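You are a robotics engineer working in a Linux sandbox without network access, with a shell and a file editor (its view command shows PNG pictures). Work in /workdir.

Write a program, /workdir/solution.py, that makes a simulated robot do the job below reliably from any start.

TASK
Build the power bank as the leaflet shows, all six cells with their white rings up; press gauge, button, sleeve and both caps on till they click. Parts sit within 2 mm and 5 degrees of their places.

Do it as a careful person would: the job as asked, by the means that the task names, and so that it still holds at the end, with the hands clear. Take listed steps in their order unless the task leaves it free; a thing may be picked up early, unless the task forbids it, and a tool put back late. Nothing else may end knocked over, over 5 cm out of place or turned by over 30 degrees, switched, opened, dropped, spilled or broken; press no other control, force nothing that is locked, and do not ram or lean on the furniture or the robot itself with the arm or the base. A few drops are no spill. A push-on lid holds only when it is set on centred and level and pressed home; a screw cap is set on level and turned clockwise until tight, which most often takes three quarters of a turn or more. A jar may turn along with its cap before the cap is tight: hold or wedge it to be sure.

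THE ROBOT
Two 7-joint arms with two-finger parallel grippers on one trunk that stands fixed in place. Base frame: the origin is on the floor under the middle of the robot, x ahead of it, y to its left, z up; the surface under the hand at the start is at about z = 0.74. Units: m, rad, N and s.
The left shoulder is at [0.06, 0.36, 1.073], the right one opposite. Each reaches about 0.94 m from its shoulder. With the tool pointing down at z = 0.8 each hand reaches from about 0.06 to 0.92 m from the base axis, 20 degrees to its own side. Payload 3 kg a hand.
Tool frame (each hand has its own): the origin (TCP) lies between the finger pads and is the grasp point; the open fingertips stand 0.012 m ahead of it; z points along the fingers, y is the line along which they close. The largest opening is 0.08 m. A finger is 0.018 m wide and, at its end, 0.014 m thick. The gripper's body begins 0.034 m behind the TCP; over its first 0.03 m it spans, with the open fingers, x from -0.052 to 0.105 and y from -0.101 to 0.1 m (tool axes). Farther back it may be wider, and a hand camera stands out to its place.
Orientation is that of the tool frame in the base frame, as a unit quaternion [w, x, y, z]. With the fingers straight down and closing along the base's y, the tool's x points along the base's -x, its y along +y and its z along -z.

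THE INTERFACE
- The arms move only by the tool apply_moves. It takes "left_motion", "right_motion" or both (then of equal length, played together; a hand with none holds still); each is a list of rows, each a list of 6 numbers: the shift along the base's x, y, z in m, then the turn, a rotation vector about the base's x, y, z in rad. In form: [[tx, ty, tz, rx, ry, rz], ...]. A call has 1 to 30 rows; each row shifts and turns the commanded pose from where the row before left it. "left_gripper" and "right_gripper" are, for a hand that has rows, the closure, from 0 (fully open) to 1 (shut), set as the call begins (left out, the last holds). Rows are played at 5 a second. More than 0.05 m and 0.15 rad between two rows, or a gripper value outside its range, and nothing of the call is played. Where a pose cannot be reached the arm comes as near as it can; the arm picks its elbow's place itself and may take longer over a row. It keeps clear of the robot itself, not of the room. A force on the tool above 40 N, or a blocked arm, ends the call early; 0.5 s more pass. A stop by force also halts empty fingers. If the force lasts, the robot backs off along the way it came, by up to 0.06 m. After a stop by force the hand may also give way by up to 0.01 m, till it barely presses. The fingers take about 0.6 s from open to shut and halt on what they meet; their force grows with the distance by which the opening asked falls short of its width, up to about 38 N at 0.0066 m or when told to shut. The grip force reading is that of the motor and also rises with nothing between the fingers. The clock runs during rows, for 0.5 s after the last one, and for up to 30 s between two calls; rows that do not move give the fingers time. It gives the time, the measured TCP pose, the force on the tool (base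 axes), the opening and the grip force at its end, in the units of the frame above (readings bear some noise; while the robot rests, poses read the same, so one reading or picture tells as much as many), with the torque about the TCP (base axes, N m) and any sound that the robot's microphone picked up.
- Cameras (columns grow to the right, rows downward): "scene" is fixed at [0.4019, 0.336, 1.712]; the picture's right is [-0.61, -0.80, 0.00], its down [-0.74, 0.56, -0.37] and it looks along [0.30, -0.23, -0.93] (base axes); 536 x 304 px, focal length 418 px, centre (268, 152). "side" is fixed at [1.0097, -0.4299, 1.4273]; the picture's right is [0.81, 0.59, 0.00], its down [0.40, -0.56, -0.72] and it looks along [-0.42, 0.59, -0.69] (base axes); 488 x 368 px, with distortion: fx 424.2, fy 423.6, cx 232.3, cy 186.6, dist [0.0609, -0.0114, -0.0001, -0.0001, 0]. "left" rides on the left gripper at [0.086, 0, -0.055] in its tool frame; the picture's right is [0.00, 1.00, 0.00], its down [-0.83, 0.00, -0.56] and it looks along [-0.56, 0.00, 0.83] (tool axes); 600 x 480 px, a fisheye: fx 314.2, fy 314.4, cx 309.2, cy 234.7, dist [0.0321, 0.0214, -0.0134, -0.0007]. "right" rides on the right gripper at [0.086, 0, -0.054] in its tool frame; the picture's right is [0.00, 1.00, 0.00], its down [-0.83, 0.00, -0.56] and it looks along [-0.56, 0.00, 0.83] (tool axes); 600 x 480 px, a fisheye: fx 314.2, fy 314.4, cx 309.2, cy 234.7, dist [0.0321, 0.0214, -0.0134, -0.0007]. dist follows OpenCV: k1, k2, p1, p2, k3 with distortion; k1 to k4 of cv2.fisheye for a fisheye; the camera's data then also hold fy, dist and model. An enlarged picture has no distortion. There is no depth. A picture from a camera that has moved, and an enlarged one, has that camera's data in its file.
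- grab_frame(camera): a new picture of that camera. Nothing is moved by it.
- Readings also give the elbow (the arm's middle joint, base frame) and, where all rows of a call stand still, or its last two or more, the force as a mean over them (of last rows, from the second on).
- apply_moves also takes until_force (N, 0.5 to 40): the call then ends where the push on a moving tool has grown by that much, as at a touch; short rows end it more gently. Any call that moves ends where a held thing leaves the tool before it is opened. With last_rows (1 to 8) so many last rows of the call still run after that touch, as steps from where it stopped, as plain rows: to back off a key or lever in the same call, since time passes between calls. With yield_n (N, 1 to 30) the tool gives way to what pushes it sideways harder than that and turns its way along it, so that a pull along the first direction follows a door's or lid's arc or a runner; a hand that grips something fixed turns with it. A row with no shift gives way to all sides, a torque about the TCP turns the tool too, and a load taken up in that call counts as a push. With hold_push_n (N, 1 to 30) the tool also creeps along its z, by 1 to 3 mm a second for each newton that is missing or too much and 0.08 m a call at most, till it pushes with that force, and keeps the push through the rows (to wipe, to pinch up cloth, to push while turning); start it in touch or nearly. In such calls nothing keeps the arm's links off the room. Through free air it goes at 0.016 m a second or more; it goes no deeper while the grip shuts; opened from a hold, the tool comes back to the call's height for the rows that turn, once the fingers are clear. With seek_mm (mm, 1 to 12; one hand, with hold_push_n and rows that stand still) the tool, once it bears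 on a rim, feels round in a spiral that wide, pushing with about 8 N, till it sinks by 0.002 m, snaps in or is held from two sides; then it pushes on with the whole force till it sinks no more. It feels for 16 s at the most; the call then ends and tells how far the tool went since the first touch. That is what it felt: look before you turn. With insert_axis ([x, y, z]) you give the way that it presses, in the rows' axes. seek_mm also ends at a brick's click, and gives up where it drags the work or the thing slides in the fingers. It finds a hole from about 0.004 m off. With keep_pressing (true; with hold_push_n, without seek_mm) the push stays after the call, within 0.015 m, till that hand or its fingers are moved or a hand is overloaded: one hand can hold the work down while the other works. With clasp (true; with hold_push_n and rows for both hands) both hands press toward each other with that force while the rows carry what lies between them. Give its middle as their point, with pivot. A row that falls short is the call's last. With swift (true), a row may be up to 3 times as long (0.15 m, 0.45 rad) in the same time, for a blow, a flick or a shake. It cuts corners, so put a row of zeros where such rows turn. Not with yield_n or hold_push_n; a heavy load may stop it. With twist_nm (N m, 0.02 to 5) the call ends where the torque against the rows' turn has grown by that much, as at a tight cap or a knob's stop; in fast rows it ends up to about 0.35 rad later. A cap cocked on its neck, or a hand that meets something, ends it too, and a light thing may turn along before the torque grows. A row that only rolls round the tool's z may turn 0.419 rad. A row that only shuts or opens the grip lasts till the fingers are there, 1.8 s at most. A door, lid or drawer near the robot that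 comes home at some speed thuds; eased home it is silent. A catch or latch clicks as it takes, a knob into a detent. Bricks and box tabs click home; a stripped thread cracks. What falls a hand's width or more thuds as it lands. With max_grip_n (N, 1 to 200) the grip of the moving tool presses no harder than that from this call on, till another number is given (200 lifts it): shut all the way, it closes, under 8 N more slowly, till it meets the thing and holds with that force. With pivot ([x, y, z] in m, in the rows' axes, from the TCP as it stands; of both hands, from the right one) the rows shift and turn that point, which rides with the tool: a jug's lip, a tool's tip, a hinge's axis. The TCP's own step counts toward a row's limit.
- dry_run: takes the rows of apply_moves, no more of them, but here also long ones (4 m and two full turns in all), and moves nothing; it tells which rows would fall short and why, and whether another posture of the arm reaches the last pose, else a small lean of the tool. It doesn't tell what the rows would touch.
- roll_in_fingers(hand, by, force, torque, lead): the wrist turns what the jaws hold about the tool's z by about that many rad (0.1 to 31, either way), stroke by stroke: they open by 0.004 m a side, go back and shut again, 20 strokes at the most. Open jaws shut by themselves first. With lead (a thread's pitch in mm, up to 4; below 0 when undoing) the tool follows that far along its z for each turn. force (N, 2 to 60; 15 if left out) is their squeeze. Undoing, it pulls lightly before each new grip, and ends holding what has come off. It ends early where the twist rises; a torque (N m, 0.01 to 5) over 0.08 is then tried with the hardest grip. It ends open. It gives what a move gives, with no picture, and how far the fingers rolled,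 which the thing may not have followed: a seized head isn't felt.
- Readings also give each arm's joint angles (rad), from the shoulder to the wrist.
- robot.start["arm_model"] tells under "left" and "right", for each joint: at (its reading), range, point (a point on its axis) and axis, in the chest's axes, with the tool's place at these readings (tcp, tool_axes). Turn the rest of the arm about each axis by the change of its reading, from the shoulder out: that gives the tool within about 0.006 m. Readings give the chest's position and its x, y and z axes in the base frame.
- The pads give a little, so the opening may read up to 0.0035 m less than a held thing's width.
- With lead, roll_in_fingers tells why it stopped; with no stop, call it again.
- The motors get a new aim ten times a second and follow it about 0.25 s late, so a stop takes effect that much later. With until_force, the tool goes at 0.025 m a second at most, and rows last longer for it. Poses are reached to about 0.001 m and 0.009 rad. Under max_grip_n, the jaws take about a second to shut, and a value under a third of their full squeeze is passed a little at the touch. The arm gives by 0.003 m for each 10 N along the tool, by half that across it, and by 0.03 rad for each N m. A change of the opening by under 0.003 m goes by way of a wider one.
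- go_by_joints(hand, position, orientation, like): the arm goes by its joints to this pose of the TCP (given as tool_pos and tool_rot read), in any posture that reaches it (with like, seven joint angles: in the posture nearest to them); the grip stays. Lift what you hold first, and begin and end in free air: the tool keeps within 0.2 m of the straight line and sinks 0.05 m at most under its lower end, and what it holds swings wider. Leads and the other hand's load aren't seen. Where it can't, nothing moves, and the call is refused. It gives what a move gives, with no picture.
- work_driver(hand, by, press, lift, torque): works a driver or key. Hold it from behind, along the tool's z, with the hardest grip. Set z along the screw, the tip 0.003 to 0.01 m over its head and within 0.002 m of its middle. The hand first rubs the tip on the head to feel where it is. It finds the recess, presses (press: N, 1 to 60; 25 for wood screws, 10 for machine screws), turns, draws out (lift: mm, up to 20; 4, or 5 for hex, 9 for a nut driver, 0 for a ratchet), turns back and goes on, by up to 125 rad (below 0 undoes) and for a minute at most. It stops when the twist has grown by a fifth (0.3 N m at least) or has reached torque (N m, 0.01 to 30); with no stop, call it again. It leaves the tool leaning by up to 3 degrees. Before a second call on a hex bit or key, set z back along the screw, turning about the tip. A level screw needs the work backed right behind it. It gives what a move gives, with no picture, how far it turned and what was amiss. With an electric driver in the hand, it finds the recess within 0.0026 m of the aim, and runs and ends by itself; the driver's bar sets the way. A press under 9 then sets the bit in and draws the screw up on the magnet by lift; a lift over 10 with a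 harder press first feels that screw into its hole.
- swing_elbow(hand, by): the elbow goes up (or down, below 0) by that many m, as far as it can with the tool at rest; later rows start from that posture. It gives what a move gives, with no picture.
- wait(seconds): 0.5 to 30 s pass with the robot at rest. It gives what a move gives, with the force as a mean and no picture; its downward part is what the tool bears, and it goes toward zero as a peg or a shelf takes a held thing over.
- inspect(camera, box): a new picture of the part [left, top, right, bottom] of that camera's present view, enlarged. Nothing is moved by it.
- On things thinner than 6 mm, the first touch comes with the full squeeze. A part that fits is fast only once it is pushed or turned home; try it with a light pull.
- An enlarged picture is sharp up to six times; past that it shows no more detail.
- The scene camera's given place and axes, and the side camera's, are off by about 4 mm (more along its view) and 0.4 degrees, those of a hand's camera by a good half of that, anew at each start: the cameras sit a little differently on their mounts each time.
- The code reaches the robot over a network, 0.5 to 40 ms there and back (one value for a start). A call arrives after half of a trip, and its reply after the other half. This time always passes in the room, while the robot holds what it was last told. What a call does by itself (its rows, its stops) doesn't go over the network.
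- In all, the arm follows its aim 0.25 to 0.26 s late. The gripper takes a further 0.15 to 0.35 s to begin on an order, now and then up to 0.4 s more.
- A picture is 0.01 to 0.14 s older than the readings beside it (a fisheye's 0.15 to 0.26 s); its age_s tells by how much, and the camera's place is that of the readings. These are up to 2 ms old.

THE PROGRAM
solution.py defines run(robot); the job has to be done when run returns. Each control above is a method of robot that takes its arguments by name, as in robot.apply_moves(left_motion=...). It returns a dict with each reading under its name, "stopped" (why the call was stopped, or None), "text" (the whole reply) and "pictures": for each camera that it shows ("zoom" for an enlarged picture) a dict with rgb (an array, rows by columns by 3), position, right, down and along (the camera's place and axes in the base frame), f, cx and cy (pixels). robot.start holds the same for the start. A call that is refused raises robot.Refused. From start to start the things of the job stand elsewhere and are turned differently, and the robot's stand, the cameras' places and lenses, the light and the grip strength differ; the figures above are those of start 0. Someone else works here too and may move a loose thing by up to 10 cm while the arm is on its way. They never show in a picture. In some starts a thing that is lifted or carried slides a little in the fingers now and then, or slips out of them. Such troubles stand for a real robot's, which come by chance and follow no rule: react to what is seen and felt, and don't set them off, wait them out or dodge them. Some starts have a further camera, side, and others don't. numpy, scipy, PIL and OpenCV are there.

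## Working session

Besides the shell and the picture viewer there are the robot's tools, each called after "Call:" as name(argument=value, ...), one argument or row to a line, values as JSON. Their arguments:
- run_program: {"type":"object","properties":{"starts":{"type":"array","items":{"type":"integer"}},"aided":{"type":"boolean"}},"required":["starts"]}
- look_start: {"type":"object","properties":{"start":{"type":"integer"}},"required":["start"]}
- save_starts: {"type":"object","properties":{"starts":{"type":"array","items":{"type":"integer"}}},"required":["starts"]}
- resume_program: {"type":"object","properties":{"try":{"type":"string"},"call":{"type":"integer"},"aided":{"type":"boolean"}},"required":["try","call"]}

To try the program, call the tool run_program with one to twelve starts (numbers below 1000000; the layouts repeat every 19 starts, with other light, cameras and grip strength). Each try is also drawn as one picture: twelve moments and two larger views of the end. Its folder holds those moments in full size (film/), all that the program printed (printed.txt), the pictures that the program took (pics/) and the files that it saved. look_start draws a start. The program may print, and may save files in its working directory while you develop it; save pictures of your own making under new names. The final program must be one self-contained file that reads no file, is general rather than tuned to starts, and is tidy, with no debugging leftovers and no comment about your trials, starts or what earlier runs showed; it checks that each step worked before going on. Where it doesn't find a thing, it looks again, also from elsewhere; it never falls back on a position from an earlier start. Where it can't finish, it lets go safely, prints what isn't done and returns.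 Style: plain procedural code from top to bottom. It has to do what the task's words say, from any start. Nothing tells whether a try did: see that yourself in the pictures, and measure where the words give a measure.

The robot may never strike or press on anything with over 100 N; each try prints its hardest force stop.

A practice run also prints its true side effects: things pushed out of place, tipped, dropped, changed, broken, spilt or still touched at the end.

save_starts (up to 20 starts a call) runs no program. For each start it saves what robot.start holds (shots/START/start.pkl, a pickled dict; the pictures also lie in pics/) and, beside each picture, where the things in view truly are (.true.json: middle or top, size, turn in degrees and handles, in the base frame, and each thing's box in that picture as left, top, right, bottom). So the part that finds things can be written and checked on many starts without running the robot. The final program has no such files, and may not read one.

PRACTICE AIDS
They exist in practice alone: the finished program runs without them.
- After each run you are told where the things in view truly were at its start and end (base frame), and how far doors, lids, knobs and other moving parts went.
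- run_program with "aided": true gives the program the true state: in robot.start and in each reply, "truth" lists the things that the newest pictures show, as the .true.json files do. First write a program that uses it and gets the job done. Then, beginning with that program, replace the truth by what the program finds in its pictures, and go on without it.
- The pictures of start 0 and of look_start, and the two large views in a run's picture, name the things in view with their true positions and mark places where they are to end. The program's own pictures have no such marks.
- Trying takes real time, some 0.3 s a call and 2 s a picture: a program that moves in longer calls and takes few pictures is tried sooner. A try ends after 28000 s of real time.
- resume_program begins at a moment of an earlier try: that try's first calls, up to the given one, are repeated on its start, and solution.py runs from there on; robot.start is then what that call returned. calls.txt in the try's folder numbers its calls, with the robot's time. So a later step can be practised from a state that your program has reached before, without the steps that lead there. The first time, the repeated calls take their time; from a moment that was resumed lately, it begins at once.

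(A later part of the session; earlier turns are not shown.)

```bash
cd /workdir; cat src/p3_arms.py src/p4_fit.py
```

```text
# ---------------------------------------------------------------- the arms

SHOULDER = {"left": np.array([0.06, 0.36, 1.073]), "right": np.array([0.06, -0.36, 1.073])}
SIDE = {"left": 1.0, "right": -1.0}
HOME = {hand: pose([0.40, SIDE[hand] * 0.45, 1.02], DOWN) for hand in HANDS}
UPPER_ARM, FOREARM = 0.3266, 0.3928
STILL = [0.0] * 6


def other(hand):
    return "right" if hand == "left" else "left"


def reading(hand, name):
    return np.array(STATE["reply"][f"{hand}_{name}"])


def tool(hand):
    w, x, y, z = reading(hand, "tool_rot")
    return pose(reading(hand, "tool_pos"), Rotation.from_quat([x, y, z, w]).as_matrix())


def arm_shape(hand, frames):
    """For tool poses: the wrist's place, the forearm's direction, and whether they are in reach."""
    along, ahead = frames[..., :3, 2], -frames[..., :3, 0]
    flange = frames[..., :3, 3] - 0.207 * along
    wrist = flange
    for _ in range(5):
        span = wrist - SHOULDER[hand]
        distance, out = norm(span), unit(span)
        above = unit(UP - out * out[..., 2:])
        cosine = (FOREARM ** 2 + distance ** 2 - UPPER_ARM ** 2) / (2 * FOREARM * distance)
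        dip = (np.arccos(np.clip(cosine, -1, 1)) + 0.2116)[..., None]
        forearm = out * np.cos(dip) - above * np.sin(dip)
        bend = np.sum(forearm * along, -1)
        across = unit(forearm - along * bend[..., None])
        wrist = flange - 0.088 * across
    roll = -SIDE[hand] * np.arctan2(np.sum(np.cross(across, ahead) * along, -1), np.sum(across * ahead, -1))
    roll = wrapped(roll + 0.785)
    distance = norm(wrist - SHOULDER[hand])
    fine = (distance < 0.714) & (distance > 0.3) & (np.abs(roll) < 2.62) & (bend < 0.97) & (bend > -0.8)
    return wrist, forearm, fine


def tool_angles(hand, frame):
    """The tool's lean from straight down, and its yaw counted the way the last joint has to turn."""
    lean = swing(-UP, frame[:3, 2])
    level = turn(-lean) @ frame[:3, :3] @ DOWN
    out = frame[:3, 3] - SHOULDER[hand]
    middle = np.arctan2(out[1], out[0]) - SIDE[hand] * 0.785
    return lean, middle + wrapped(np.arctan2(level[1, 0], level[0, 0]) - middle)


def between(hand, start, goal, stride=0.04, twist=0.14):
    """Tool poses that lead from one pose to another, the last one included."""
    (lean0, yaw0), (lean1, yaw1) = tool_angles(hand, start), tool_angles(hand, goal)
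    shift = goal[:3, 3] - start[:3, 3]
    count = int(np.ceil(max(norm(shift) / stride, (abs(yaw1 - yaw0) + norm(lean1 - lean0)) / twist, 1)))
    return [pose(start[:3, 3] + part * shift,
                 turn(lean0 + part * (lean1 - lean0)) @ yawed(yaw0 + part * (yaw1 - yaw0)) @ DOWN)
            for part in np.arange(1, count + 1) / count]


def rows_through(start, frames):
    rows = []
    for frame in frames:
        rows.append(np.r_[frame[:3, 3] - start[:3, 3], rotvec(frame[:3, :3] @ start[:3, :3].T)])
        start = frame
    return rows


def send(hand, rows, opening=None, **options):
    """Plays rows, and keeps track of the pose that the arm was last told to take and of what it holds."""
    if opening is not None:
        options[f"{hand}_gripper"] = float(np.clip(1 - opening / 0.08, 0, 1))
    options[f"{hand}_motion"] = [[float(value) for value in row] for row in rows]
    reply = STATE["reply"] = STATE["robot"].apply_moves(**options)
    STATE["snaps"] += sum("heard" in line and "snap" in line for line in reply["text"].splitlines())
    now, aims = tool(hand), [STATE["aim"][hand]]
    for row in np.repeat(np.array(rows) / 10, 10, 0):
        aims.append(pose(aims[-1][:3, 3] + row[:3], turn(row[3:]) @ aims[-1][:3, :3]))
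    aim = min(aims[::-1], key=lambda each: norm(each[:3, 3] - now[:3, 3])) if reply["stopped"] else aims[-1]
    shift, twist = now[:3, 3] - aim[:3, 3], rotvec(now[:3, :3] @ aim[:3, :3].T)
    weight = 1.0 if norm(shift) > 2.5 * MM or norm(twist) > 0.03 else 0.25
    if not reply["stopped"] and norm(reading(hand, "contact_force")) > 6:
        weight = 0.0
    STATE["aim"][hand] = pose(aim[:3, 3] + weight * shift, turn(weight * twist) @ aim[:3, :3])
    held = STATE["held"]
    if held and held["hand"] == hand:
        held["thing"]["pose"] = now @ held["grip"]
        if reading(hand, "finger_gap") < max(held["width"] - 6 * MM, held["width"] / 4):
            STATE.update(held=None, unsure=True)
            raise Trouble(f"the {held['thing']['name']} is not between the fingers")
    return reply["stopped"]


def play(hand, rows, opening=None, **options):
    """Plays any number of rows, up to a stop, and tells what stopped them."""
    for first in range(0, len(rows), 30):
        stopped = send(hand, rows[first:first + 30], opening if first == 0 else None, **options)
        if stopped:
            return stopped
    return None


def is_at(hand, goal, distance=3 * MM, angle=0.03):
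    miss = inverse(goal) @ tool(hand)
    return norm(miss[:3, 3]) < distance and norm(rotvec(miss[:3, :3])) < angle


def move(hand, legs, stride=0.04, opening=None, **options):
    """Goes through the legs, each a list of poses, with a pause after each, and checks that the tool got to the end."""
    for _ in range(3):
        rows, frames = [], [STATE["aim"][hand]]
        for leg in legs:
            frames = frames[-1:]
            for goal in leg:
                frames += between(hand, frames[-1], goal, stride)
            rows += rows_through(frames[0], frames[1:]) + [STILL]
        stopped = play(hand, rows + [STILL], opening, **options)
        if stopped:
            STATE["unsure"] = True
            raise Trouble(f"the {hand} arm was stopped: {stopped}")
        if is_at(hand, frames[-1]):
            return
        if not is_at(hand, frames[-1], 0.03, 0.2):
            break
        legs, opening = [frames[-1:]], None
    raise Trouble(f"the {hand} arm fell short")


def settle(hand, goal, across, height):
    """Brings the tool within these distances of a pose close by, in small steps."""
    for _ in range(14):
        now = tool(hand)
        shift, twist = goal[:3, 3] - now[:3, 3], rotvec(goal[:3, :3] @ now[:3, :3].T)
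        if np.abs(shift[:2]).max() < across and abs(shift[2]) < height and abs(twist[2]) < across / 0.04:
            break
        send(hand, [0.6 * np.r_[shift, twist], STILL])


def lower(hand, depth, force, stride=0.8 * MM):
    """Goes down by that much at the most, till the push has grown by that force; tells whether it has."""
    count = int(np.ceil(max(depth, 0.1 * MM) / stride))
    return bool(play(hand, [[0, 0, -max(depth, 0) / count, 0, 0, 0]] * count + [STILL] * 2, until_force=force))


# ---------------------------------------------------------------- the cameras

def camera_frame(picture):
    axes = np.array([picture["right"], picture["down"], picture["along"]]).T
    return pose(picture["position"], Rotation.from_matrix(axes).as_matrix())


def lens_pixels(hand, frame, points):
    """Where points lie in the whole picture of a hand camera with the tool at that pose."""
    lens = STATE["lens"][hand]
    local = into(frame @ STATE["mount"][hand], points)
    radius = np.maximum(norm(local[:, :2]), 1e-9)
    angle = np.arctan2(radius, local[:, 2])
    if lens.get("model") == "fisheye":
        spread = angle * (1 + sum(k * angle ** (2 * i + 2) for i, k in enumerate(lens["dist"])))
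    else:
        spread = np.tan(np.minimum(angle, 1.4))
    return [lens["cx"], lens["cy"]] + lens["f"] * local[:, :2] * (spread / radius)[:, None]


def shoot(hand, points):
    """An enlarged picture of the region of these points."""
    pixels = lens_pixels(hand, tool(hand), points)
    size = STATE["lens"][hand]["rgb"].shape[1::-1]
    low, high = pixels.min(0), pixels.max(0)
    grow = np.maximum(100 - (high - low), 0) / 2
    low, high = np.maximum(low - grow, 0), np.minimum(high + grow, size)
    if (high - low).min() < 30:
        raise Trouble(f"the {hand} camera doesn't see the place")
    box = [int(value) for value in np.r_[low, high]]
    picture = STATE["robot"].inspect(camera=hand, box=box)["pictures"]["zoom"]
    return {"rgb": picture["rgb"], "f": picture["f"], "centre": np.array([picture["cx"], picture["cy"]]),
            "hand": hand, "gap": float(reading(hand, "finger_gap")),
            "tool": camera_frame(picture) @ inverse(STATE["given_mount"][hand])}


def look(hand, things, margin=6 * MM):
    return shoot(hand, np.vstack([corners(thing) + margin * unit(corners(thing) - middle(thing)) for thing in things]))


def begin(robot):
    STATE.clear()
    STATE.update(robot=robot, reply=robot.start, aim={}, lens={}, mount={}, given_mount={}, white={}, snaps=0, surveys=0,
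                 things=[], stack=[], held=None, hand="left", unsure=True, mistakes=[], failures=[])
    for hand in HANDS:
        picture = robot.start["pictures"].get(hand) or robot.grab_frame(camera=hand)["pictures"][hand]
        STATE["aim"][hand] = tool(hand)
        STATE["lens"][hand] = picture
        STATE["mount"][hand] = STATE["given_mount"][hand] = inverse(tool(hand)) @ camera_frame(picture)


# ---------------------------------------------------------------- fitting shapes to pictures

RAY_STEPS = 0.5 - 0.5 * np.cos(np.pi * (np.arange(72) + 0.7) / 72.4)
EDGE_BINS = np.arange(-9, 10)
EDGE_KERNEL = np.exp(-0.5 * ((EDGE_BINS[2:-2, None] - np.arange(-40, 41) / 4) / 1.1) ** 2).astype(np.float32)
EDGE_MIX = np.array([[1 / 3, 1 / 3, 1 / 3], [1.2, -1.2, 0], [0.7, 0.7, -1.4]], np.float32).T

# How far a pose may be off before a fit: along x, y and z, then about them. The last two are in the tool's axes.
LOOSE = (10 * MM, 10 * MM, 5 * MM, 0.2, 0.2, 0.3)
NEAR = (4 * MM, 4 * MM, 1 * MM, 0.05, 0.05, 0.1)
LEVEL = (10 * MM, 10 * MM, 0.02 * MM, 0.0005, 0.0005, 0.3)
STEADY = (1 * MM, 1 * MM, 0.05 * MM, 0.001, 0.001, 0.02)
ASKEW = (2 * MM, 2 * MM, 3 * MM, 0.1, 0.1, 0.05)
IN_GRIP = (0.7 * MM, 0.4 * MM, 0.3 * MM, 0.015, 0.025, 0.02)
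SLID = (4 * MM, 0.4 * MM, 4 * MM, 0.03, 0.15, 0.03)

HUES = {"table": (166, 40, 0.06), "green": (178, 16, 0.24), "purple": (-70, 24, 0.11), "red": (33, 14, 0.38),
        "yellow": (82, 12, 0.36), "blue": (-112, 17, 0.27), "orange": (62, 13, 0.33), "teal": (-150, 18, 0.22),
        "pink": (10, 15, 0.14)}
CHROMA = np.array([[1, -1, 0] / np.sqrt(2), [1, 1, -2] / np.sqrt(6)], np.float32).T


def colour_table():
    """How much each colour looks like each of COLOURS, by its two chroma values and its brightness."""
    a, b, light = grid(np.arange(-96, 97) / 64, np.arange(-96, 97) / 64, np.arange(-12, 4) / 4).T
    hue, depth = np.arctan2(b, a), np.hypot(a, b)
    plain = 1 / (1 + (depth / 0.14) ** 4)
    looks = {"air": np.ones(len(a)), "black": plain * np.clip(-light / 0.9, 0.3, 1), "metal": 0.5 + plain / 2,
             "grey": plain * np.clip(-light / 0.3, 0.4, 1), "white": np.clip(1.7 + light, 0, 1) / (1 + (depth / 0.08) ** 4)}
    for name, (centre, width, least) in HUES.items():
        looks[name] = np.exp(-(wrapped(hue - np.radians(centre)) / np.radians(width)) ** 4) * depth ** 4 / (depth ** 4 + least ** 4)
    looks["table"] = looks["table"] * (1 - looks["green"]) * np.clip(2.2 + light, 0, 1)
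    return (255 * np.array([looks[name] for name in COLOURS])).astype(np.uint8)


LOOKS = colour_table()


def colour_codes(view, colours):
    """The columns of LOOKS for colours of this view."""
    if "light" not in view:
        view["light"] = np.log(np.quantile(view["rgb"][::8, ::8, 1], 0.9) + 10)
    logs = np.log(colours) - STATE["white"].get(view["hand"], 0)
    chroma = np.clip(logs @ CHROMA * 64 + 96.5, 0, 192).astype(int)
    return (chroma[..., 0] * 193 + chroma[..., 1]) * 16 + np.clip((logs.mean(-1) - view["light"]) * 4 + 12.5, 0, 15).astype(int)


def camera_of(view):
    return view["tool"] @ STATE["mount"][view["hand"]]


def pixels_of(view, points):
    local = into(camera_of(view), points)
    return view["centre"] + view["f"] * local[..., :2] / np.maximum(local[..., 2:], 1e-3)


def framed(view, pixels):
    return ((pixels > 3) & (pixels < np.array(view["rgb"].shape[1::-1]) - 4)).all(-1)


def sample(view, pixels, level=0):
    """The picture's colours at these pixels, a little above zero, from a copy halved that many times."""
    if "pyramid" not in view:
        view["pyramid"] = [cv2.GaussianBlur((view["rgb"].astype(np.uint16) + 10) * 128, (0, 0), 0.8)]
    while len(view["pyramid"]) <= level:
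        view["pyramid"].append(cv2.pyrDown(view["pyramid"][-1]))
    where = (pixels / 2 ** level).astype(np.float32).reshape(len(pixels), -1, 2)
    found = cv2.remap(view["pyramid"][level], where, None, cv2.INTER_LINEAR, borderMode=cv2.BORDER_REPLICATE)
    return found.reshape(*pixels.shape[:-1], 3).astype(np.float32) / 128


def crossing(low, high, start, spans, reach):
    """Where lines from a start enter and leave a box, in shares of their spans."""
    near, far = (low - start) / (spans + 1e-12), (high - start) / (spans + 1e-12)
    near, far = np.minimum(near, far).T, np.maximum(near, far).T
    return np.maximum(np.maximum(near[0], near[1]), np.maximum(near[2], 0)), \
        np.minimum(np.minimum(far[0], far[1]), np.minimum(far[2], reach))


def first_met(thing, eye, points, reach=1.0):
    """The colour that each line from the eye meets first in the thing, going that many times as far as its point."""
    start = into(thing["pose"], eye)
    spans = into(thing["pose"], points) - start
    enter, leave = crossing(*thing["shape"]["corners"][[0, -1]], start, spans, reach)
    near, met = enter < leave, np.zeros(len(points), int)
    if near.any():
        parts = enter[near, None] + (leave - enter)[near, None] * RAY_STEPS
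        found = stuff(thing["shape"], np.moveaxis(start[:, None, None] + parts * spans[near].T[..., None], 0, 2))
        met[near] = found[np.arange(len(found)), np.argmax(found > 0, 1)]
    return met


def in_sight(view, points, things):
    """Which points lie within the picture, hidden neither by the things nor by the fingers."""
    seen, eye = framed(view, pixels_of(view, points)), camera_of(view)[:3, 3]
    if not seen.any():
        return seen
    centre = points[seen].mean(0)
    extent, ahead = norm(points[seen] - centre).max(), unit(centre - eye)
    for thing in things:
        offset = middle(thing) - eye
        if seen.any() and norm(offset - ahead * (offset @ ahead)) < extent + thing["shape"]["radius"]:
            seen[seen] = first_met(thing, eye, points[seen]) == 0
    start = into(view["tool"], eye)
    spans = into(view["tool"], points) - start
    for low, high in gripper_boxes(view["gap"])[:4]:
        for side in ([1, 1, 1], [1, -1, 1]):
            enter, leave = crossing(low - 0.7 * MM, high + 0.7 * MM, start * side, spans * side, 1.0)
            seen &= enter > leave
    return seen


def finger_marks(view):
    ends = np.array(FINGER_EDGES) * MM + [0, view["gap"] / 2, 0]
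    ends = np.vstack([ends, ends * [1, -1, 1]])
    marks = np.array([(start + part * (end - start), unit(end - start))
                      for start, end in ends for part in np.linspace(0.1, 0.9, 20)])
    return marks[framed(view, pixels_of(view, marks[:, 0]))]


def edge_marks_from(thing, eye):
    """The thing's edge points as seen from there, with their directions and the ways into the air, in its own frame."""
    posts = thing["shape"]["posts"]
    to_eye = into(thing["pose"], eye)[:2] - posts[:, :2]
    graze = np.arccos(np.minimum(posts[:, 3] / norm(to_eye), 1))
    angles = np.arctan2(to_eye[:, 1], to_eye[:, 0]) + posts[:, 6] * graze
    ways = np.c_[np.cos(angles), np.sin(angles), np.zeros(len(posts))]
    upright = np.stack([posts[:, :3] + posts[:, 3:4] * ways, np.tile(UP, (len(posts), 1)), ways], 1)
    return np.vstack([thing["shape"]["rims"], upright[(ways[:, :2] * posts[:, 4:6] >= 0).all(1) & (graze > 0.3)]])


def edge_marks(thing, view, others=(), every=1):
    """The visible edge points of a thing and their directions, in its own frame."""
    if thing["name"] == "fingers":
        return finger_marks(view)
    marks = edge_marks_from(thing, camera_of(view)[:3, 3])[::every]
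    lifted = out_of(thing["pose"], marks[:, 0] + 2.5 * thing["shape"]["pitch"] * marks[:, 2])
    return marks[in_sight(view, lifted, [thing] + without(others, thing)), :2]


def edge_lines(frame, marks, view):
    """For edge marks: their places in the camera's frame, their pixels and the normals of their edges there."""
    relative = inverse(camera_of(view)) @ frame
    local, along = out_of(relative, marks[:, 0]), marks[:, 1] @ relative[:3, :3].T
    flat = local[:, :2] / local[:, 2:]
    runs = unit(along[:, :2] - flat * along[:, 2:])
    return local, view["centre"] + view["f"] * flat, np.c_[-runs[:, 1], runs[:, 0]]


def edge_sides(thing, marks, view):
    """The colours that should show on the two sides of each marked edge; 0 where the thing itself doesn't show."""
    if thing["name"] == "fingers":
        return np.zeros((2, len(marks)), int)
    local, _, normals = edge_lines(thing["pose"], marks, view)
    step = np.c_[normals, np.zeros(len(marks))] * np.maximum(0.4 * MM, 1.5 * local[:, 2:] / view["f"])
    camera = camera_of(view)
    return np.array([first_met(thing, camera[:3, 3], out_of(camera, local + side * step), 3) for side in (-1, 1)])


def side_match(codes, sides):
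    """How well the colours on both sides of each place of a profile fit those that should show there."""
    match = 1.0
    for way, own, beyond in ((-1, *sides), (1, *sides[::-1])):
        foreign = (own == 0) & (beyond >= COLOURS.index("green"))
        looks = np.where(foreign[:, None], 255 - LOOKS[beyond[:, None], codes], LOOKS[own[:, None], codes]) / 255
        near, far = [looks[:, np.clip(np.arange(2, len(EDGE_BINS) - 2) + way * bins, 0, len(EDGE_BINS) - 1)] for bins in (2, 4)]
        match = match * (0.3 + 0.7 * np.maximum(near, 0.8 * far))
    return match


def edge_peaks(thing, marks, sides, view, step, centre):
    """Looks across each marked edge in steps of that length for the picture's edges.

    Gives their strengths, their places in steps, and how many steps each mark moves with a shift
    of the thing and with a turn about that centre.
    """
    local, pixels, normals = edge_lines(thing["pose"], marks, view)
    stride = np.maximum(step * view["f"] / local[:, 2], 0.6)
    level = int(np.clip(np.log2(np.median(stride) / 0.8), 0, 4))
    profile = sample(view, pixels[:, None] + EDGE_BINS[:, None] * (normals * stride[:, None])[:, None], level)
    slope = norm((profile[:, 2:] - profile[:, :-2]) / profile.mean(1, keepdims=True) @ EDGE_MIX)
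    before, at, after = slope[:, :-2], slope[:, 1:-1], slope[:, 2:]
    contrast = norm(np.log(profile[:, 3:-1] / profile[:, 1:-3]) @ EDGE_MIX)
    strengths = ((at > before) & (at >= after)) * np.clip(np.sqrt(contrast) / 0.35 - 0.4, 0, 1.6)
    strengths *= side_match(colour_codes(view, profile), sides)
    places = EDGE_BINS[2:-2] + np.clip(0.5 * (before - after) / np.minimum(before - 2 * at + after, -1e-6), -0.5, 0.5)
    camera = camera_of(view)
    gradient = np.c_[normals, -np.sum(normals * local[:, :2], 1) / local[:, 2]] @ camera[:3, :3].T
    rates = np.c_[gradient, np.cross(out_of(camera, local) - centre, gradient)]
    return strengths, places, norm(marks[:, 1:2]), rates * (view["f"] / local[:, 2] / stride)[:, None]


def best_change(strengths, places, trust, rates, prior, expected, tries):
    """The change of pose that lays the marks on the strongest edges, sought from several beginnings."""
    support, pull = strengths @ EDGE_KERNEL, (strengths * places) @ EDGE_KERNEL
    share, firsts = trust[:, 0] * min(1, 150 / trust.sum()), np.arange(len(rates)) * 81
    weight = share[:, None] / (support + 0.5)
    support, weight, pull = [each.astype(np.float32).ravel() for each in (support, weight * support, weight * pull)]
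    spread = np.linalg.cholesky(np.linalg.inv(rates.T @ rates / len(rates) + 4 * prior))
    changes = RANDOM.normal(size=(tries, 6)) * np.linspace(0, 1.6, tries)[:, None] @ spread.T
    products = (rates[:, :, None] * rates[:, None]).reshape(-1, 36)
    for _ in range(7):
        bins = np.clip(changes @ (4 * rates.T) + 40.5, 0, 80).astype(int) + firsts
        certainty = (weight.take(bins) @ products).reshape(-1, 6, 6)
        changes = np.linalg.solve(certainty + prior, (pull.take(bins) @ rates + prior @ expected)[..., None])[..., 0]
    found = support.take(bins)
    strain = np.sum((changes - expected) @ prior * (changes - expected), 1) / 2
    best = np.argmax(found @ share - strain)
    return changes[best], float(np.minimum(found[best], 1) @ share / share.sum())


def refine(group, views, radii, others=(), slack=LOOSE, axes=np.eye(3), every=1, tries=40):
    """Fits a rigid group of things to the pictures and gives the share of its visible edges that they confirm.

    Each radius (mm) is one round of search. The slack tells how far the pose may be off, along and about the axes.
    """
    prior = np.kron(np.eye(2), axes.T) / np.array(slack)[:, None]
    moved, score, group[0]["marks"] = np.zeros(6), 0.0, 0.0
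    for number, radius in enumerate(radii):
        if number % 2 == 0:
            sights = [(thing, edge_marks(thing, view, group + without(others, *group), every), view)
                      for thing in group for view in views]
            sights = [(thing, marks, edge_sides(thing, marks, view), view)
                      for thing, marks, view in sights if len(marks) * every >= 12]
        if not sights:
            return 0.0
        centre = middle(group[0])
        peaks = [np.vstack(each) for each in zip(*[edge_peaks(*sight, radius * MM / 6, centre) for sight in sights])]
        change, score = best_change(*peaks, prior.T @ prior, -moved, tries)
        rotation = turn(change[3:])
        for thing in group:
            thing["pose"] = pose(centre + change[:3] - rotation @ centre, rotation) @ thing["pose"]
        group[0]["marks"] = peaks[2].sum()
        moved += change
    return score


def fit_mount(hand, views):
    """Corrects the camera's mount by where it sees the open fingers."""
    fingers = {"name": "fingers", "pose": np.eye(4), "shape": {"middle": np.zeros(3)}}
    views = [dict(view, tool=np.eye(4), gap=0.08) for view in views]
    score = refine([fingers], views, (7, 5, 3, 1.5, 0.7, 0.4), slack=[2.5 * MM] * 3 + [0.003] * 3, tries=150)
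    STATE["mount"][hand] = inverse(fingers["pose"]) @ STATE["mount"][hand]
    return score


def calibrate(hand):
    return fit_mount(hand, [shoot(hand, out_of(tool(hand), grid([-12, 12], [34 * side, 58 * side], [-9, 14]) * MM))
                            for side in (-1, 1)])
```

```bash
cd /workdir; cat src/p5_find.py
```

```text
# ---------------------------------------------------------------- the heights of what stands on the table

GROUND_LOW, GROUND_SIZE, GROUND_PITCH = np.array([0.36, -0.45]), (500, 860), 1.5 * MM


def ground_cells(points):
    return np.clip(((points[..., :2] - GROUND_LOW) / GROUND_PITCH).astype(int), 0, np.array(GROUND_SIZE) - 1)


def ground(things):
    """A map of the greatest height of these things over each place of the table."""
    heights = np.full(GROUND_SIZE, TABLE_Z, np.float32)
    for thing in things:
        points, reach = cloud(thing), 7 if "tray" in thing["name"] else 18
        cells = ground_cells(points)
        low, high = cells.min(0), cells.max(0) + 1
        patch = np.zeros(high - low + 4 * reach, np.float32)
        np.maximum.at(patch, tuple((cells - low + 2 * reach).T), points[:, 2].astype(np.float32))
        patch = cv2.morphologyEx(patch, cv2.MORPH_CLOSE, np.ones((2 * reach + 1, 2 * reach + 1)))
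        window = heights[low[0]:high[0], low[1]:high[1]]
        np.maximum(window, patch[2 * reach:-2 * reach, 2 * reach:-2 * reach], out=window)
    return heights


def widened(heights, margin):
    size = 2 * round(margin / GROUND_PITCH) + 1
    return cv2.dilate(heights, cv2.getStructuringElement(cv2.MORPH_ELLIPSE, (size, size)))


def heights_at(heights, points):
    cells = ground_cells(points)
    return heights.take(cells[..., 0] * GROUND_SIZE[1] + cells[..., 1])


# ---------------------------------------------------------------- finding the things on the table

FIELD_LOW, FIELD_SIZE, FIELD_PITCH = np.array([0.48, -0.32]), (264, 512), 2 * MM
LEVELS = TABLE_Z + MM * np.arange(1, 90, 4)
EDGE_WAYS = np.arange(6) * np.pi / 6
FLOORS = [0, 5, 13]
SURE = 0.6
ALIKE = [{"cell tray", "board tray"}, {"grey", "foot", "top cap"}]
TWINS = {"top cap": [(0, 0, 180)], "blue": [(0, 0, 180)], "gauge": [(90, 0, 0), (180, 0, 0), (270, 0, 0)]}

# For each kind of thing: how many there are, how often it looks the same in a turn about its z,
# the heights (mm) over the table at which it is sought, and the turns (degrees about x, about y) in which it may rest.
KINDS = {
    "cell tray": (1, 1, [0], [(0, 0)]),
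    "board tray": (1, 1, [0], [(0, 0)]),
    "leaflet": (1, 1, [0], [(59, 0)]),
    "sleeve": (1, 2, [0, 5], [(0, 0), (90, 0), (0, 90)]),
    "cell": (6, 0, [0, 5], [(0, 0), (22, 0), (45, 0), (68, 0), (90, 0), (180, 0)]),
    "red": (1, 2, FLOORS, [(0, 0)]),
    "blue": (1, 1, FLOORS, [(0, 0)]),
    "yellow": (1, 2, FLOORS, [(0, 0)]),
    "green": (1, 2, FLOORS, [(0, 0)]),
    "button": (1, 0, [0, 5], [(0, 0), (90, 0)]),
    "grey": (1, 2, [0, 5], [(0, 0)]),
    "foot": (1, 2, [0, 5], [(0, 0)]),
    "top cap": (1, 1, [0, 5], [(0, 0)]),
    "gauge": (1, 2, [0, 5], [(0, 0), (90, 0), (180, 0), (0, 90)]),
    "dust cap": (1, 2, [0, 5], [(0, 0), (90, 0), (62, 0), (115, 0), (0, 65), (0, 115)]),
}
SQUARELY = {"cell tray": 0, "board tray": 0, "leaflet": -np.pi / 2}


def white_balance(views):
    """The colour cast of a camera, from the bright and least green of what it sees on the table."""
    spots = grid(np.arange(0.58, 0.86, 0.005), np.arange(-0.25, 0.6, 0.005), [TABLE_Z])
    logs = np.log(np.vstack([sample(view, pixels_of(view, spots))[framed(view, pixels_of(view, spots))] for view in views]))
    logs = logs[logs.mean(1) > np.median(logs.mean(1)) - 0.3]
    pale = logs @ [1, -2, 1]
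    logs = logs[pale > np.quantile(pale, 0.8)]
    return np.median(logs - logs.mean(1, keepdims=True), 0)


def flatten(view):
    """The view's colours and edges as seen from above, on the plane of the table, and the corner of that map."""
    camera = camera_of(view)
    rays = np.c_[(grid([0, 1], [0, 1]) * view["rgb"].shape[1::-1] - view["centre"]) / view["f"], np.ones(4)] @ camera[:3, :3].T
    ends = camera[:2, 3] + rays[:, :2] * (camera[2, 3] - TABLE_Z) / np.maximum(-rays[:, 2:], 0.2)
    low = np.maximum(ends.min(0), FIELD_LOW - 0.05)
    size = (np.minimum(ends.max(0), FIELD_LOW + np.array(FIELD_SIZE) * FIELD_PITCH + 0.1) - low) // FIELD_PITCH
    xs, ys = [start + (np.arange(3 * count) - 1) * FIELD_PITCH / 3 for start, count in zip(low, size)]
    pixels = pixels_of(view, grid(xs, ys, [TABLE_Z])).reshape(len(xs), len(ys), 2)
    colours = sample(view, pixels)
    mixed = np.log(colours) @ EDGE_MIX
    dx, dy = cv2.Sobel(mixed, -1, 0, 1) / 4, cv2.Sobel(mixed, -1, 1, 0) / 4
    cosine, sine = np.sum(dy * dy - dx * dx, -1), -2 * np.sum(dx * dy, -1)
    power = np.hypot(cosine, sine) + 1e-9
    gain = 255 * np.clip(np.sqrt(np.sqrt(power)) / 0.5 - 0.4, 0, 1) / power
    edges = [gain * np.maximum(cosine * float(np.cos(2 * way)) + sine * float(np.sin(2 * way)), 0) for way in EDGE_WAYS]
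    shown = framed(view, pixels)
    maps = [*LOOKS.take(colour_codes(view, colours), 1), *[cv2.dilate(edge.astype(np.uint8), np.ones((3, 3))) for edge in edges]]
    return np.dstack([cv2.resize(each * shown, None, fx=1 / 3, fy=1 / 3, interpolation=cv2.INTER_AREA) for each in maps]), low


def paint(mask, things, place):
    """Clears the mask where the things show; of a tray, only its edges. Place gives the cells of points."""
    for thing in things:
        if "tray" in thing["name"]:
            for cell in place(out_of(thing["pose"], thing["shape"]["outline"]))[:, ::-1].round().astype(int).tolist():
                cv2.circle(mask, cell, 2, 0, -1)
        else:
            hull = cv2.convexHull(place(cloud(thing))[:, ::-1].round().astype(np.int32))
            cv2.polylines(cv2.fillConvexPoly(mask, hull, 0), [hull], True, 0, 3)
    return mask


def build_field(views, explained=(), levels=LEVELS):
    """For each level over the table, each colour and each way of an edge: a map of how much all views show it.

    What the explained things account for is left out.
    """
    flats = []
    for view in views:
        if "flat" not in view:
            view["flat"] = flatten(view)
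        (flat, low), eye = view["flat"], camera_of(view)[:3, 3]
        mask = paint(np.ones(flat.shape[:2], np.uint8), explained, lambda points: (
            eye[:2] - low + (points - eye)[:, :2] * (eye[2] - TABLE_Z) / np.maximum(eye[2] - points[:, 2:], 0.02)) / FIELD_PITCH)
        flats.append((flat * mask[..., None], low, eye))
    field = np.zeros((len(LEVELS) + 1, len(COLOURS) + len(EDGE_WAYS), *FIELD_SIZE), np.uint8)
    for maps, level in zip(field, levels):
        total = np.zeros((*FIELD_SIZE, len(maps)), np.uint16)
        for flat, low, eye in flats:
            scale = (eye[2] - level) / (eye[2] - TABLE_Z)
            corner = (eye[:2] + (low - eye[:2]) * scale - FIELD_LOW) / FIELD_PITCH
            first = np.clip(corner, 0, FIELD_SIZE).astype(int)
            last = np.clip(corner + np.array(flat.shape[:2]) * scale, first, FIELD_SIZE).astype(int)
            if (last > first).all():
                warp = np.c_[scale * np.eye(2), (corner - first)[::-1]]
                total[first[0]:last[0], first[1]:last[1]] += cv2.warpAffine(flat, warp, tuple((last - first)[::-1].tolist()))
        maps[:] = np.moveaxis(total * (15 / np.maximum(total[..., :1], 500).astype(np.float32)) + 0.5, 2, 0)
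    return field


def some(points, count):
    return points[RANDOM.permutation(len(points))[:count]]


def pattern(thing):
    """What a resting thing shows from above.

    These are its edge points across and along, each with its way, then its faces with their colours, and a ring round it.
    """
    shape, frame, eye = thing["shape"], thing["pose"], np.array([0.001, 0.001, 50.0])
    marks = edge_marks_from(thing, eye)
    marks = marks[first_met(thing, eye, out_of(frame, marks[:, 0] + 2.5 * shape["pitch"] * marks[:, 2])) == 0]
    ways = marks[:, 1] @ frame[:3, :3].T
    edges = np.c_[out_of(frame, marks[:, 0]), np.arctan2(ways[:, 1], ways[:, 0])][norm(ways[:, :2]) > 0.45]
    across = np.abs(np.sin(edges[:, 3])) < 0.7
    faces = np.c_[out_of(frame, shape["skin"]), shape["colours"]][shape["normals"] @ frame[2, :3] > -0.3]
    covers = first_met(thing, eye, faces[:, :3] + MM * UP)
    shown = (covers == 0) | (covers == faces[:, 3]) | (norm(shape["half"]) < shape["height"] / 4)
    faces = faces[shown & (faces[:, 3] != COLOURS.index("metal"))]
    ring = faces[:, :3] + (4 * MM + shape["radius"] / 10) * unit(RANDOM.normal(size=(len(faces), 3)) * [1, 1, 0])
    ring = ring[first_met(thing, eye, ring, 1.1) == 0]
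    return [some(points[points[:, 2] < LEVELS[-1] - 5 * MM], 33) for points in (edges[across], edges[~across], faces, ring)]


def field_sum(field, points, channels, weight):
    """For each place of the field, the weighted mean of the channels at these points round it, in 12000ths."""
    count = FIELD_SIZE[0] * FIELD_SIZE[1]
    x, y = np.round(points[:, :2] / FIELD_PITCH).astype(int).T
    starts = ((np.abs(points[:, 2:3] - LEVELS).argmin(1) * field.shape[1] + channels) * FIELD_SIZE[0] + x) * FIELD_SIZE[1] + y
    scores = np.zeros(count, np.int16)
    for group in np.array_split(starts, len(starts) // 17 + 1):
        total = np.zeros(count, np.uint8)
        for start in group:
            total += field.ravel()[start:start + count]
        scores += total * np.int16(round(800 * weight / max(len(points), 1)))
    return scores.reshape(FIELD_SIZE)


def pattern_scores(field, name, across, along, faces, ring):
    """The score of a pattern at each place of the field."""
    sides = []
    for edges in (across, along):
        ways = np.round(edges[:, 3] / EDGE_WAYS[1]).astype(int)
        sides.append(field_sum(field, edges, len(COLOURS) + ways % 6, 1.0)
                     + field_sum(field, edges[::3], len(COLOURS) + (ways[::3] + 3) % 6, -0.5))
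    scores = np.minimum(*sides) // 4 * 3 + np.maximum(*sides) // 4
    own, table = int(np.median(faces[:, 3])), COLOURS.index("table")
    if name in SQUARELY:
        return scores + field_sum(field, faces, table, -0.5) + field_sum(field, ring, table, 0.5)
    if own > table:
        return scores + field_sum(field, faces, faces[:, 3].astype(int), 1.0) + field_sum(field, ring, own, -0.5)
    scores += field_sum(field, faces, faces[:, 3].astype(int), 0.4)
    return scores if COLOURS[own] == "white" else scores + field_sum(field, ring, own, -0.15)


def resting(name, rotation, floor):
    """A thing with this rotation on a floor of that height, its middle over the origin."""
    thing = new_thing(name, pose(rotation=rotation))
    thing["pose"][:3, 3] = np.r_[-middle(thing)[:2], floor - cloud(thing)[:, 2].min()]
    return thing


def guesses(field, name, rest, floors):
    """Poses in which the field shows a thing of this kind that rests that way, the likeliest first."""
    count, symmetry = KINDS[name][:2]
    thing = resting(name, turn(np.radians([*rest, 0])), TABLE_Z)
    patterns, found = pattern(thing), []
    span = 2 * np.pi / (max(symmetry, 1) if rest[0] % 180 == rest[1] == 0 else 1)
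    steps = 1 if symmetry == 0 and rest[0] % 180 == 0 else int(span * norm(cloud(thing)[:, :2]).max() / (3.5 * MM)) + 1
    yaws = SQUARELY[name] + np.radians(np.arange(-12, 13)) if name in SQUARELY else np.arange(steps) * span / steps
    for sector in np.array_split(yaws, 1 if name in SQUARELY else min(len(yaws), round(span / 1.6))):
        frames = [pose([0, 0, floor * MM], yawed(yaw)) for yaw in sector for floor in floors]
        scores = []
        for frame in frames:
            across, along, faces, ring = [np.c_[out_of(frame, points[:, :3]), points[:, 3:]] for points in patterns]
            twist = [0, 0, 0, np.arctan2(frame[1, 0], frame[0, 0])]
            scores.append(pattern_scores(field, name, across + twist, along + twist, faces, ring))
        best = np.max(scores, 0)
        for _ in range(count + 5):
            cell = np.unravel_index(best.argmax(), FIELD_SIZE)
            frame = frames[np.argmax([each[cell] for each in scores])] @ thing["pose"]
            found.append((best[cell] / 12000, shifted(frame, [*(FIELD_LOW + np.array(cell) * FIELD_PITCH), 0])))
            cv2.circle(best, (int(cell[1]), int(cell[0])), int(thing["shape"]["half"].min() / FIELD_PITCH) + 2, 0, -1)
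    found.sort(key=lambda each: -each[0])
    return found


def clashes(thing, things):
    """Whether one of the things, of much the same colour, already takes this one's place."""
    for each in things:
        if each["name"] == thing["name"] or any({each["name"], thing["name"]} <= group for group in ALIKE):
            for inner, outer in ((thing, each), (each, thing)):
                box = outer["shape"]["corners"][-1] - outer["shape"]["middle"]
                if (np.abs(into(outer["pose"], middle(inner)) - outer["shape"]["middle"]) < box + 7 * MM).all():
                    return True
    return False


def views_of(thing, views):
    return [view for view in views if framed(view, pixels_of(view, cloud(thing)[::9])).mean() > 0.05]


def turned_over(thing, angles):
    """The thing's pose after a turn (degrees) about its own middle."""
    centre = pose(thing["shape"]["middle"])
    return thing["pose"] @ centre @ pose(rotation=turn(np.radians(angles))) @ inverse(centre)


def choose_pose(thing, frames, views, radii, things):
    """Of the thing's pose and these others, takes the one whose edges the views confirm best."""
    twins = [dict(thing, pose=frame) for frame in [thing["pose"], *frames]]
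    scores = np.array([refine([twin], views, radii, without(things, thing), tries=20) for twin in twins])
    evidence = (scores - 0.6 * scores.max()) * [twin["marks"] * (1 + 0.03 * twin["pose"][2, 2]) for twin in twins]
    thing["pose"] = twins[np.argmax(evidence)]["pose"]


def find_ring(cell, views, things):
    """Turns a cell's pose so that its top is the end where a ring stands out round the middle."""
    angles = np.arange(16) * np.pi / 8
    circles = np.vstack([np.c_[np.cos(angles), np.sin(angles), 0 * angles] * radius * MM for radius in (5.4, 1.8)])
    contrasts = cell.setdefault("contrasts", [[], []])
    for end, way in enumerate((-1, 1)):
        points, outward = out_of(cell["pose"], circles + end * cell["shape"]["height"] * UP), way * cell["pose"][:3, 2]
        for view in views:
            if unit(camera_of(view)[:3, 3] - points[0]) @ outward > 0.35 \
                    and in_sight(view, points + MM * outward, without(things, cell)).all():
                light = np.log(sample(view, pixels_of(view, points))[:, 1])
                contrasts[end].append(np.median(light[:16]) - np.median(light[16:]))
    bottom, top = [np.ptp([0, *each]) if each else 0.2 for each in contrasts]
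    if bottom > top and (bottom > 0.2 or len(contrasts[1]) > 1):
        cell["pose"] = turned_over(cell, (180, 0, 0))
        contrasts.reverse()


def tell_sides(thing, views, radii, things):
    """Settles which way round a thing lies that looks much the same both ways."""
    if thing["name"] == "cell":
        find_ring(thing, views, things)
    elif thing["name"] in TWINS:
        choose_pose(thing, [turned_over(thing, angles) for angles in TWINS[thing["name"]]], views, radii, things)


def laid_flat(thing, things):
    """The thing as it would lie on the table or a tray, or None if it is far from that."""
    frame, centre = thing["pose"], middle(thing)
    axis = np.argmax(np.abs(frame[2, :3]))
    normal = frame[:3, axis] * np.sign(frame[2, axis])
    if KINDS[thing["name"]][1] == 0 and axis != 2:
        normal = unit(UP - frame[:3, 2] * frame[2, 2])
    rotation = turn(swing(normal, UP))
    flat = dict(thing, pose=pose(centre - rotation @ centre, rotation) @ frame)
    floors = heights_at(ground([each for each in things if "tray" in each["name"]]), cloud(flat) * 0.75 + centre / 4)
    drop = cloud(flat)[:, 2].min() - np.quantile(floors, 0.8)
    if normal[2] < 0.9 or abs(drop) > 8 * MM:
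        return None
    return dict(flat, pose=shifted(flat["pose"], -drop * UP))


def locate(thing, views, radii, things, slack=LOOSE):
    """Fits a thing to the views: as lying flat, unless they speak clearly against that."""
    score = refine([thing], views, radii, things, slack)
    flat = laid_flat(thing, things)
    flat_score = refine([flat], views, radii, without(things, thing), LEVEL) if flat else 0.0
    thing["flat"] = flat_score > 0.88 * score
    if thing["flat"]:
        thing["pose"], score = flat["pose"], flat_score
    return score


def best_apart(tried, things, count):
    """The best of the tried things that clash neither with each other nor with the things."""
    chosen = []
    for thing in sorted(tried, key=lambda each: -each["score"]):
        if len(chosen) < count and not clashes(thing, things + chosen):
            chosen.append(thing)
    return chosen


def find_kind(field, views, name, count, things):
    tried, sure = [], []
    STATE.setdefault("tried", {})[name] = tried
    slack = LEVEL if name in SQUARELY else LOOSE
    for rest in KINDS[name][3]:
        found = [(likeness, new_thing(name, frame)) for likeness, frame in guesses(field, name, rest, KINDS[name][2])]
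        for likeness, thing in [each for each in found if not clashes(each[1], things + sure)][:count + 3]:
            if clashes(thing, sure):
                continue
            seen = views_of(thing, views)
            edges = refine([thing], seen, (7, 5, 3.5, 3), things + sure, slack, every=2 - (name in SQUARELY))
            doubts = sum(kind == name and norm(place - middle(thing)) < 0.01 for kind, place in STATE["mistakes"])
            thing["score"] = edges * likeness * 0.6 ** doubts
            thing["detail"] = (likeness, edges)
            tried.append(thing)
            sure = best_apart([each for each in tried if each["score"] > SURE], things, count)
            if len(sure) == count:
                return sure
    return best_apart(tried, things, count)


def find_things(views, field, known):
    """All the things that the views show, beside those that are known."""
    things = list(known)
    for name, (count, *_) in KINDS.items():
        count -= sum(thing["name"] == name for thing in known)
        if count <= 0:
            continue
        if name in ("top cap", "gauge", "dust cap"):
            field = build_field(views, things, LEVELS[:9])
        for thing in find_kind(field, views, name, count, things):
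            if name not in SQUARELY:
                locate(thing, views_of(thing, views), (5, 3, 2.5), things)
                tell_sides(thing, views_of(thing, views), (4, 3), things)
            if name in SQUARELY or thing["score"] > (0.25 if name in ("button", "cell") else 0.1):
                things.append(thing)
    return things


def find_stack(views, field):
    """Finds what has been built, near its last place or else wherever its top part shows."""
    stack, tried = STATE["stack"], []
    top = [thing for thing in stack if thing["name"] not in ("cell", "gauge", "button", "dust cap")][-1]
    height = (top["pose"][2, 3] - stack[0]["pose"][2, 3]) / MM
    for frame in [top["pose"]] + [each[1] for each in guesses(field, top["name"], (0, 0), [height, height + 5])[:4]]:
        for twist in (0, np.pi):
            change = frame @ pose(rotation=yawed(twist)) @ inverse(top["pose"])
            group = [dict(thing, pose=change @ thing["pose"]) for thing in stack]
            tried.append((refine(group, views_of(group[0], views), (7, 5, 3.5, 3), slack=LEVEL, every=2), group))
        if tried[0][0] > 0.4:
            break
    scores = [score + 0.05 * (number == 0) for number, (score, _) in enumerate(tried)]
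    for thing, found in zip(stack, tried[np.argmax(scores)][1]):
        thing["pose"] = found["pose"]


def photograph_table(hand, columns):
    """Pictures of the table in front of this arm from three sides, from other places at each survey."""
    views, offset = [], 0.025 * np.sin(STATE["surveys"] * np.array([2.0, 1.3, 0.0]))
    for (x, y), yaw, order in (((0.76, 0.1), -1.4, 1), ((0.6, 0.0), 0.0, -1), ((0.75, -0.1), 1.25, 1)):
        for column in columns[::order]:
            rotation = yawed(yaw) @ DOWN
            frame = pose([x, column + y, 1.055] + offset - rotation @ STATE["mount"][hand][:3, 3], rotation)
            while not arm_shape(hand, frame)[2] and frame[0, 3] > 0.5:
                frame = shifted(frame, [-0.01, 0, 0])
            move(hand, [[frame]])
            views += [shoot(hand, grid(row + np.array([-0.125, 0, 0.125]), column + np.array([-0.13, 0, 0.13]), [TABLE_Z]))
                      for row in (0.635, 0.865)]
    move(hand, [[HOME[hand]]])
    if hand not in STATE["white"]:
        STATE["white"][hand] = white_balance(views)
    return views


def survey():
    views = photograph_table("right", [-0.16]) + photograph_table("left", [0.08, 0.32, 0.56])
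    field = build_field(views)
    if STATE["stack"]:
        find_stack(views, field)
    STATE.update(things=find_things(views, field, STATE["stack"]), unsure=False, surveys=STATE["surveys"] + 1)
```

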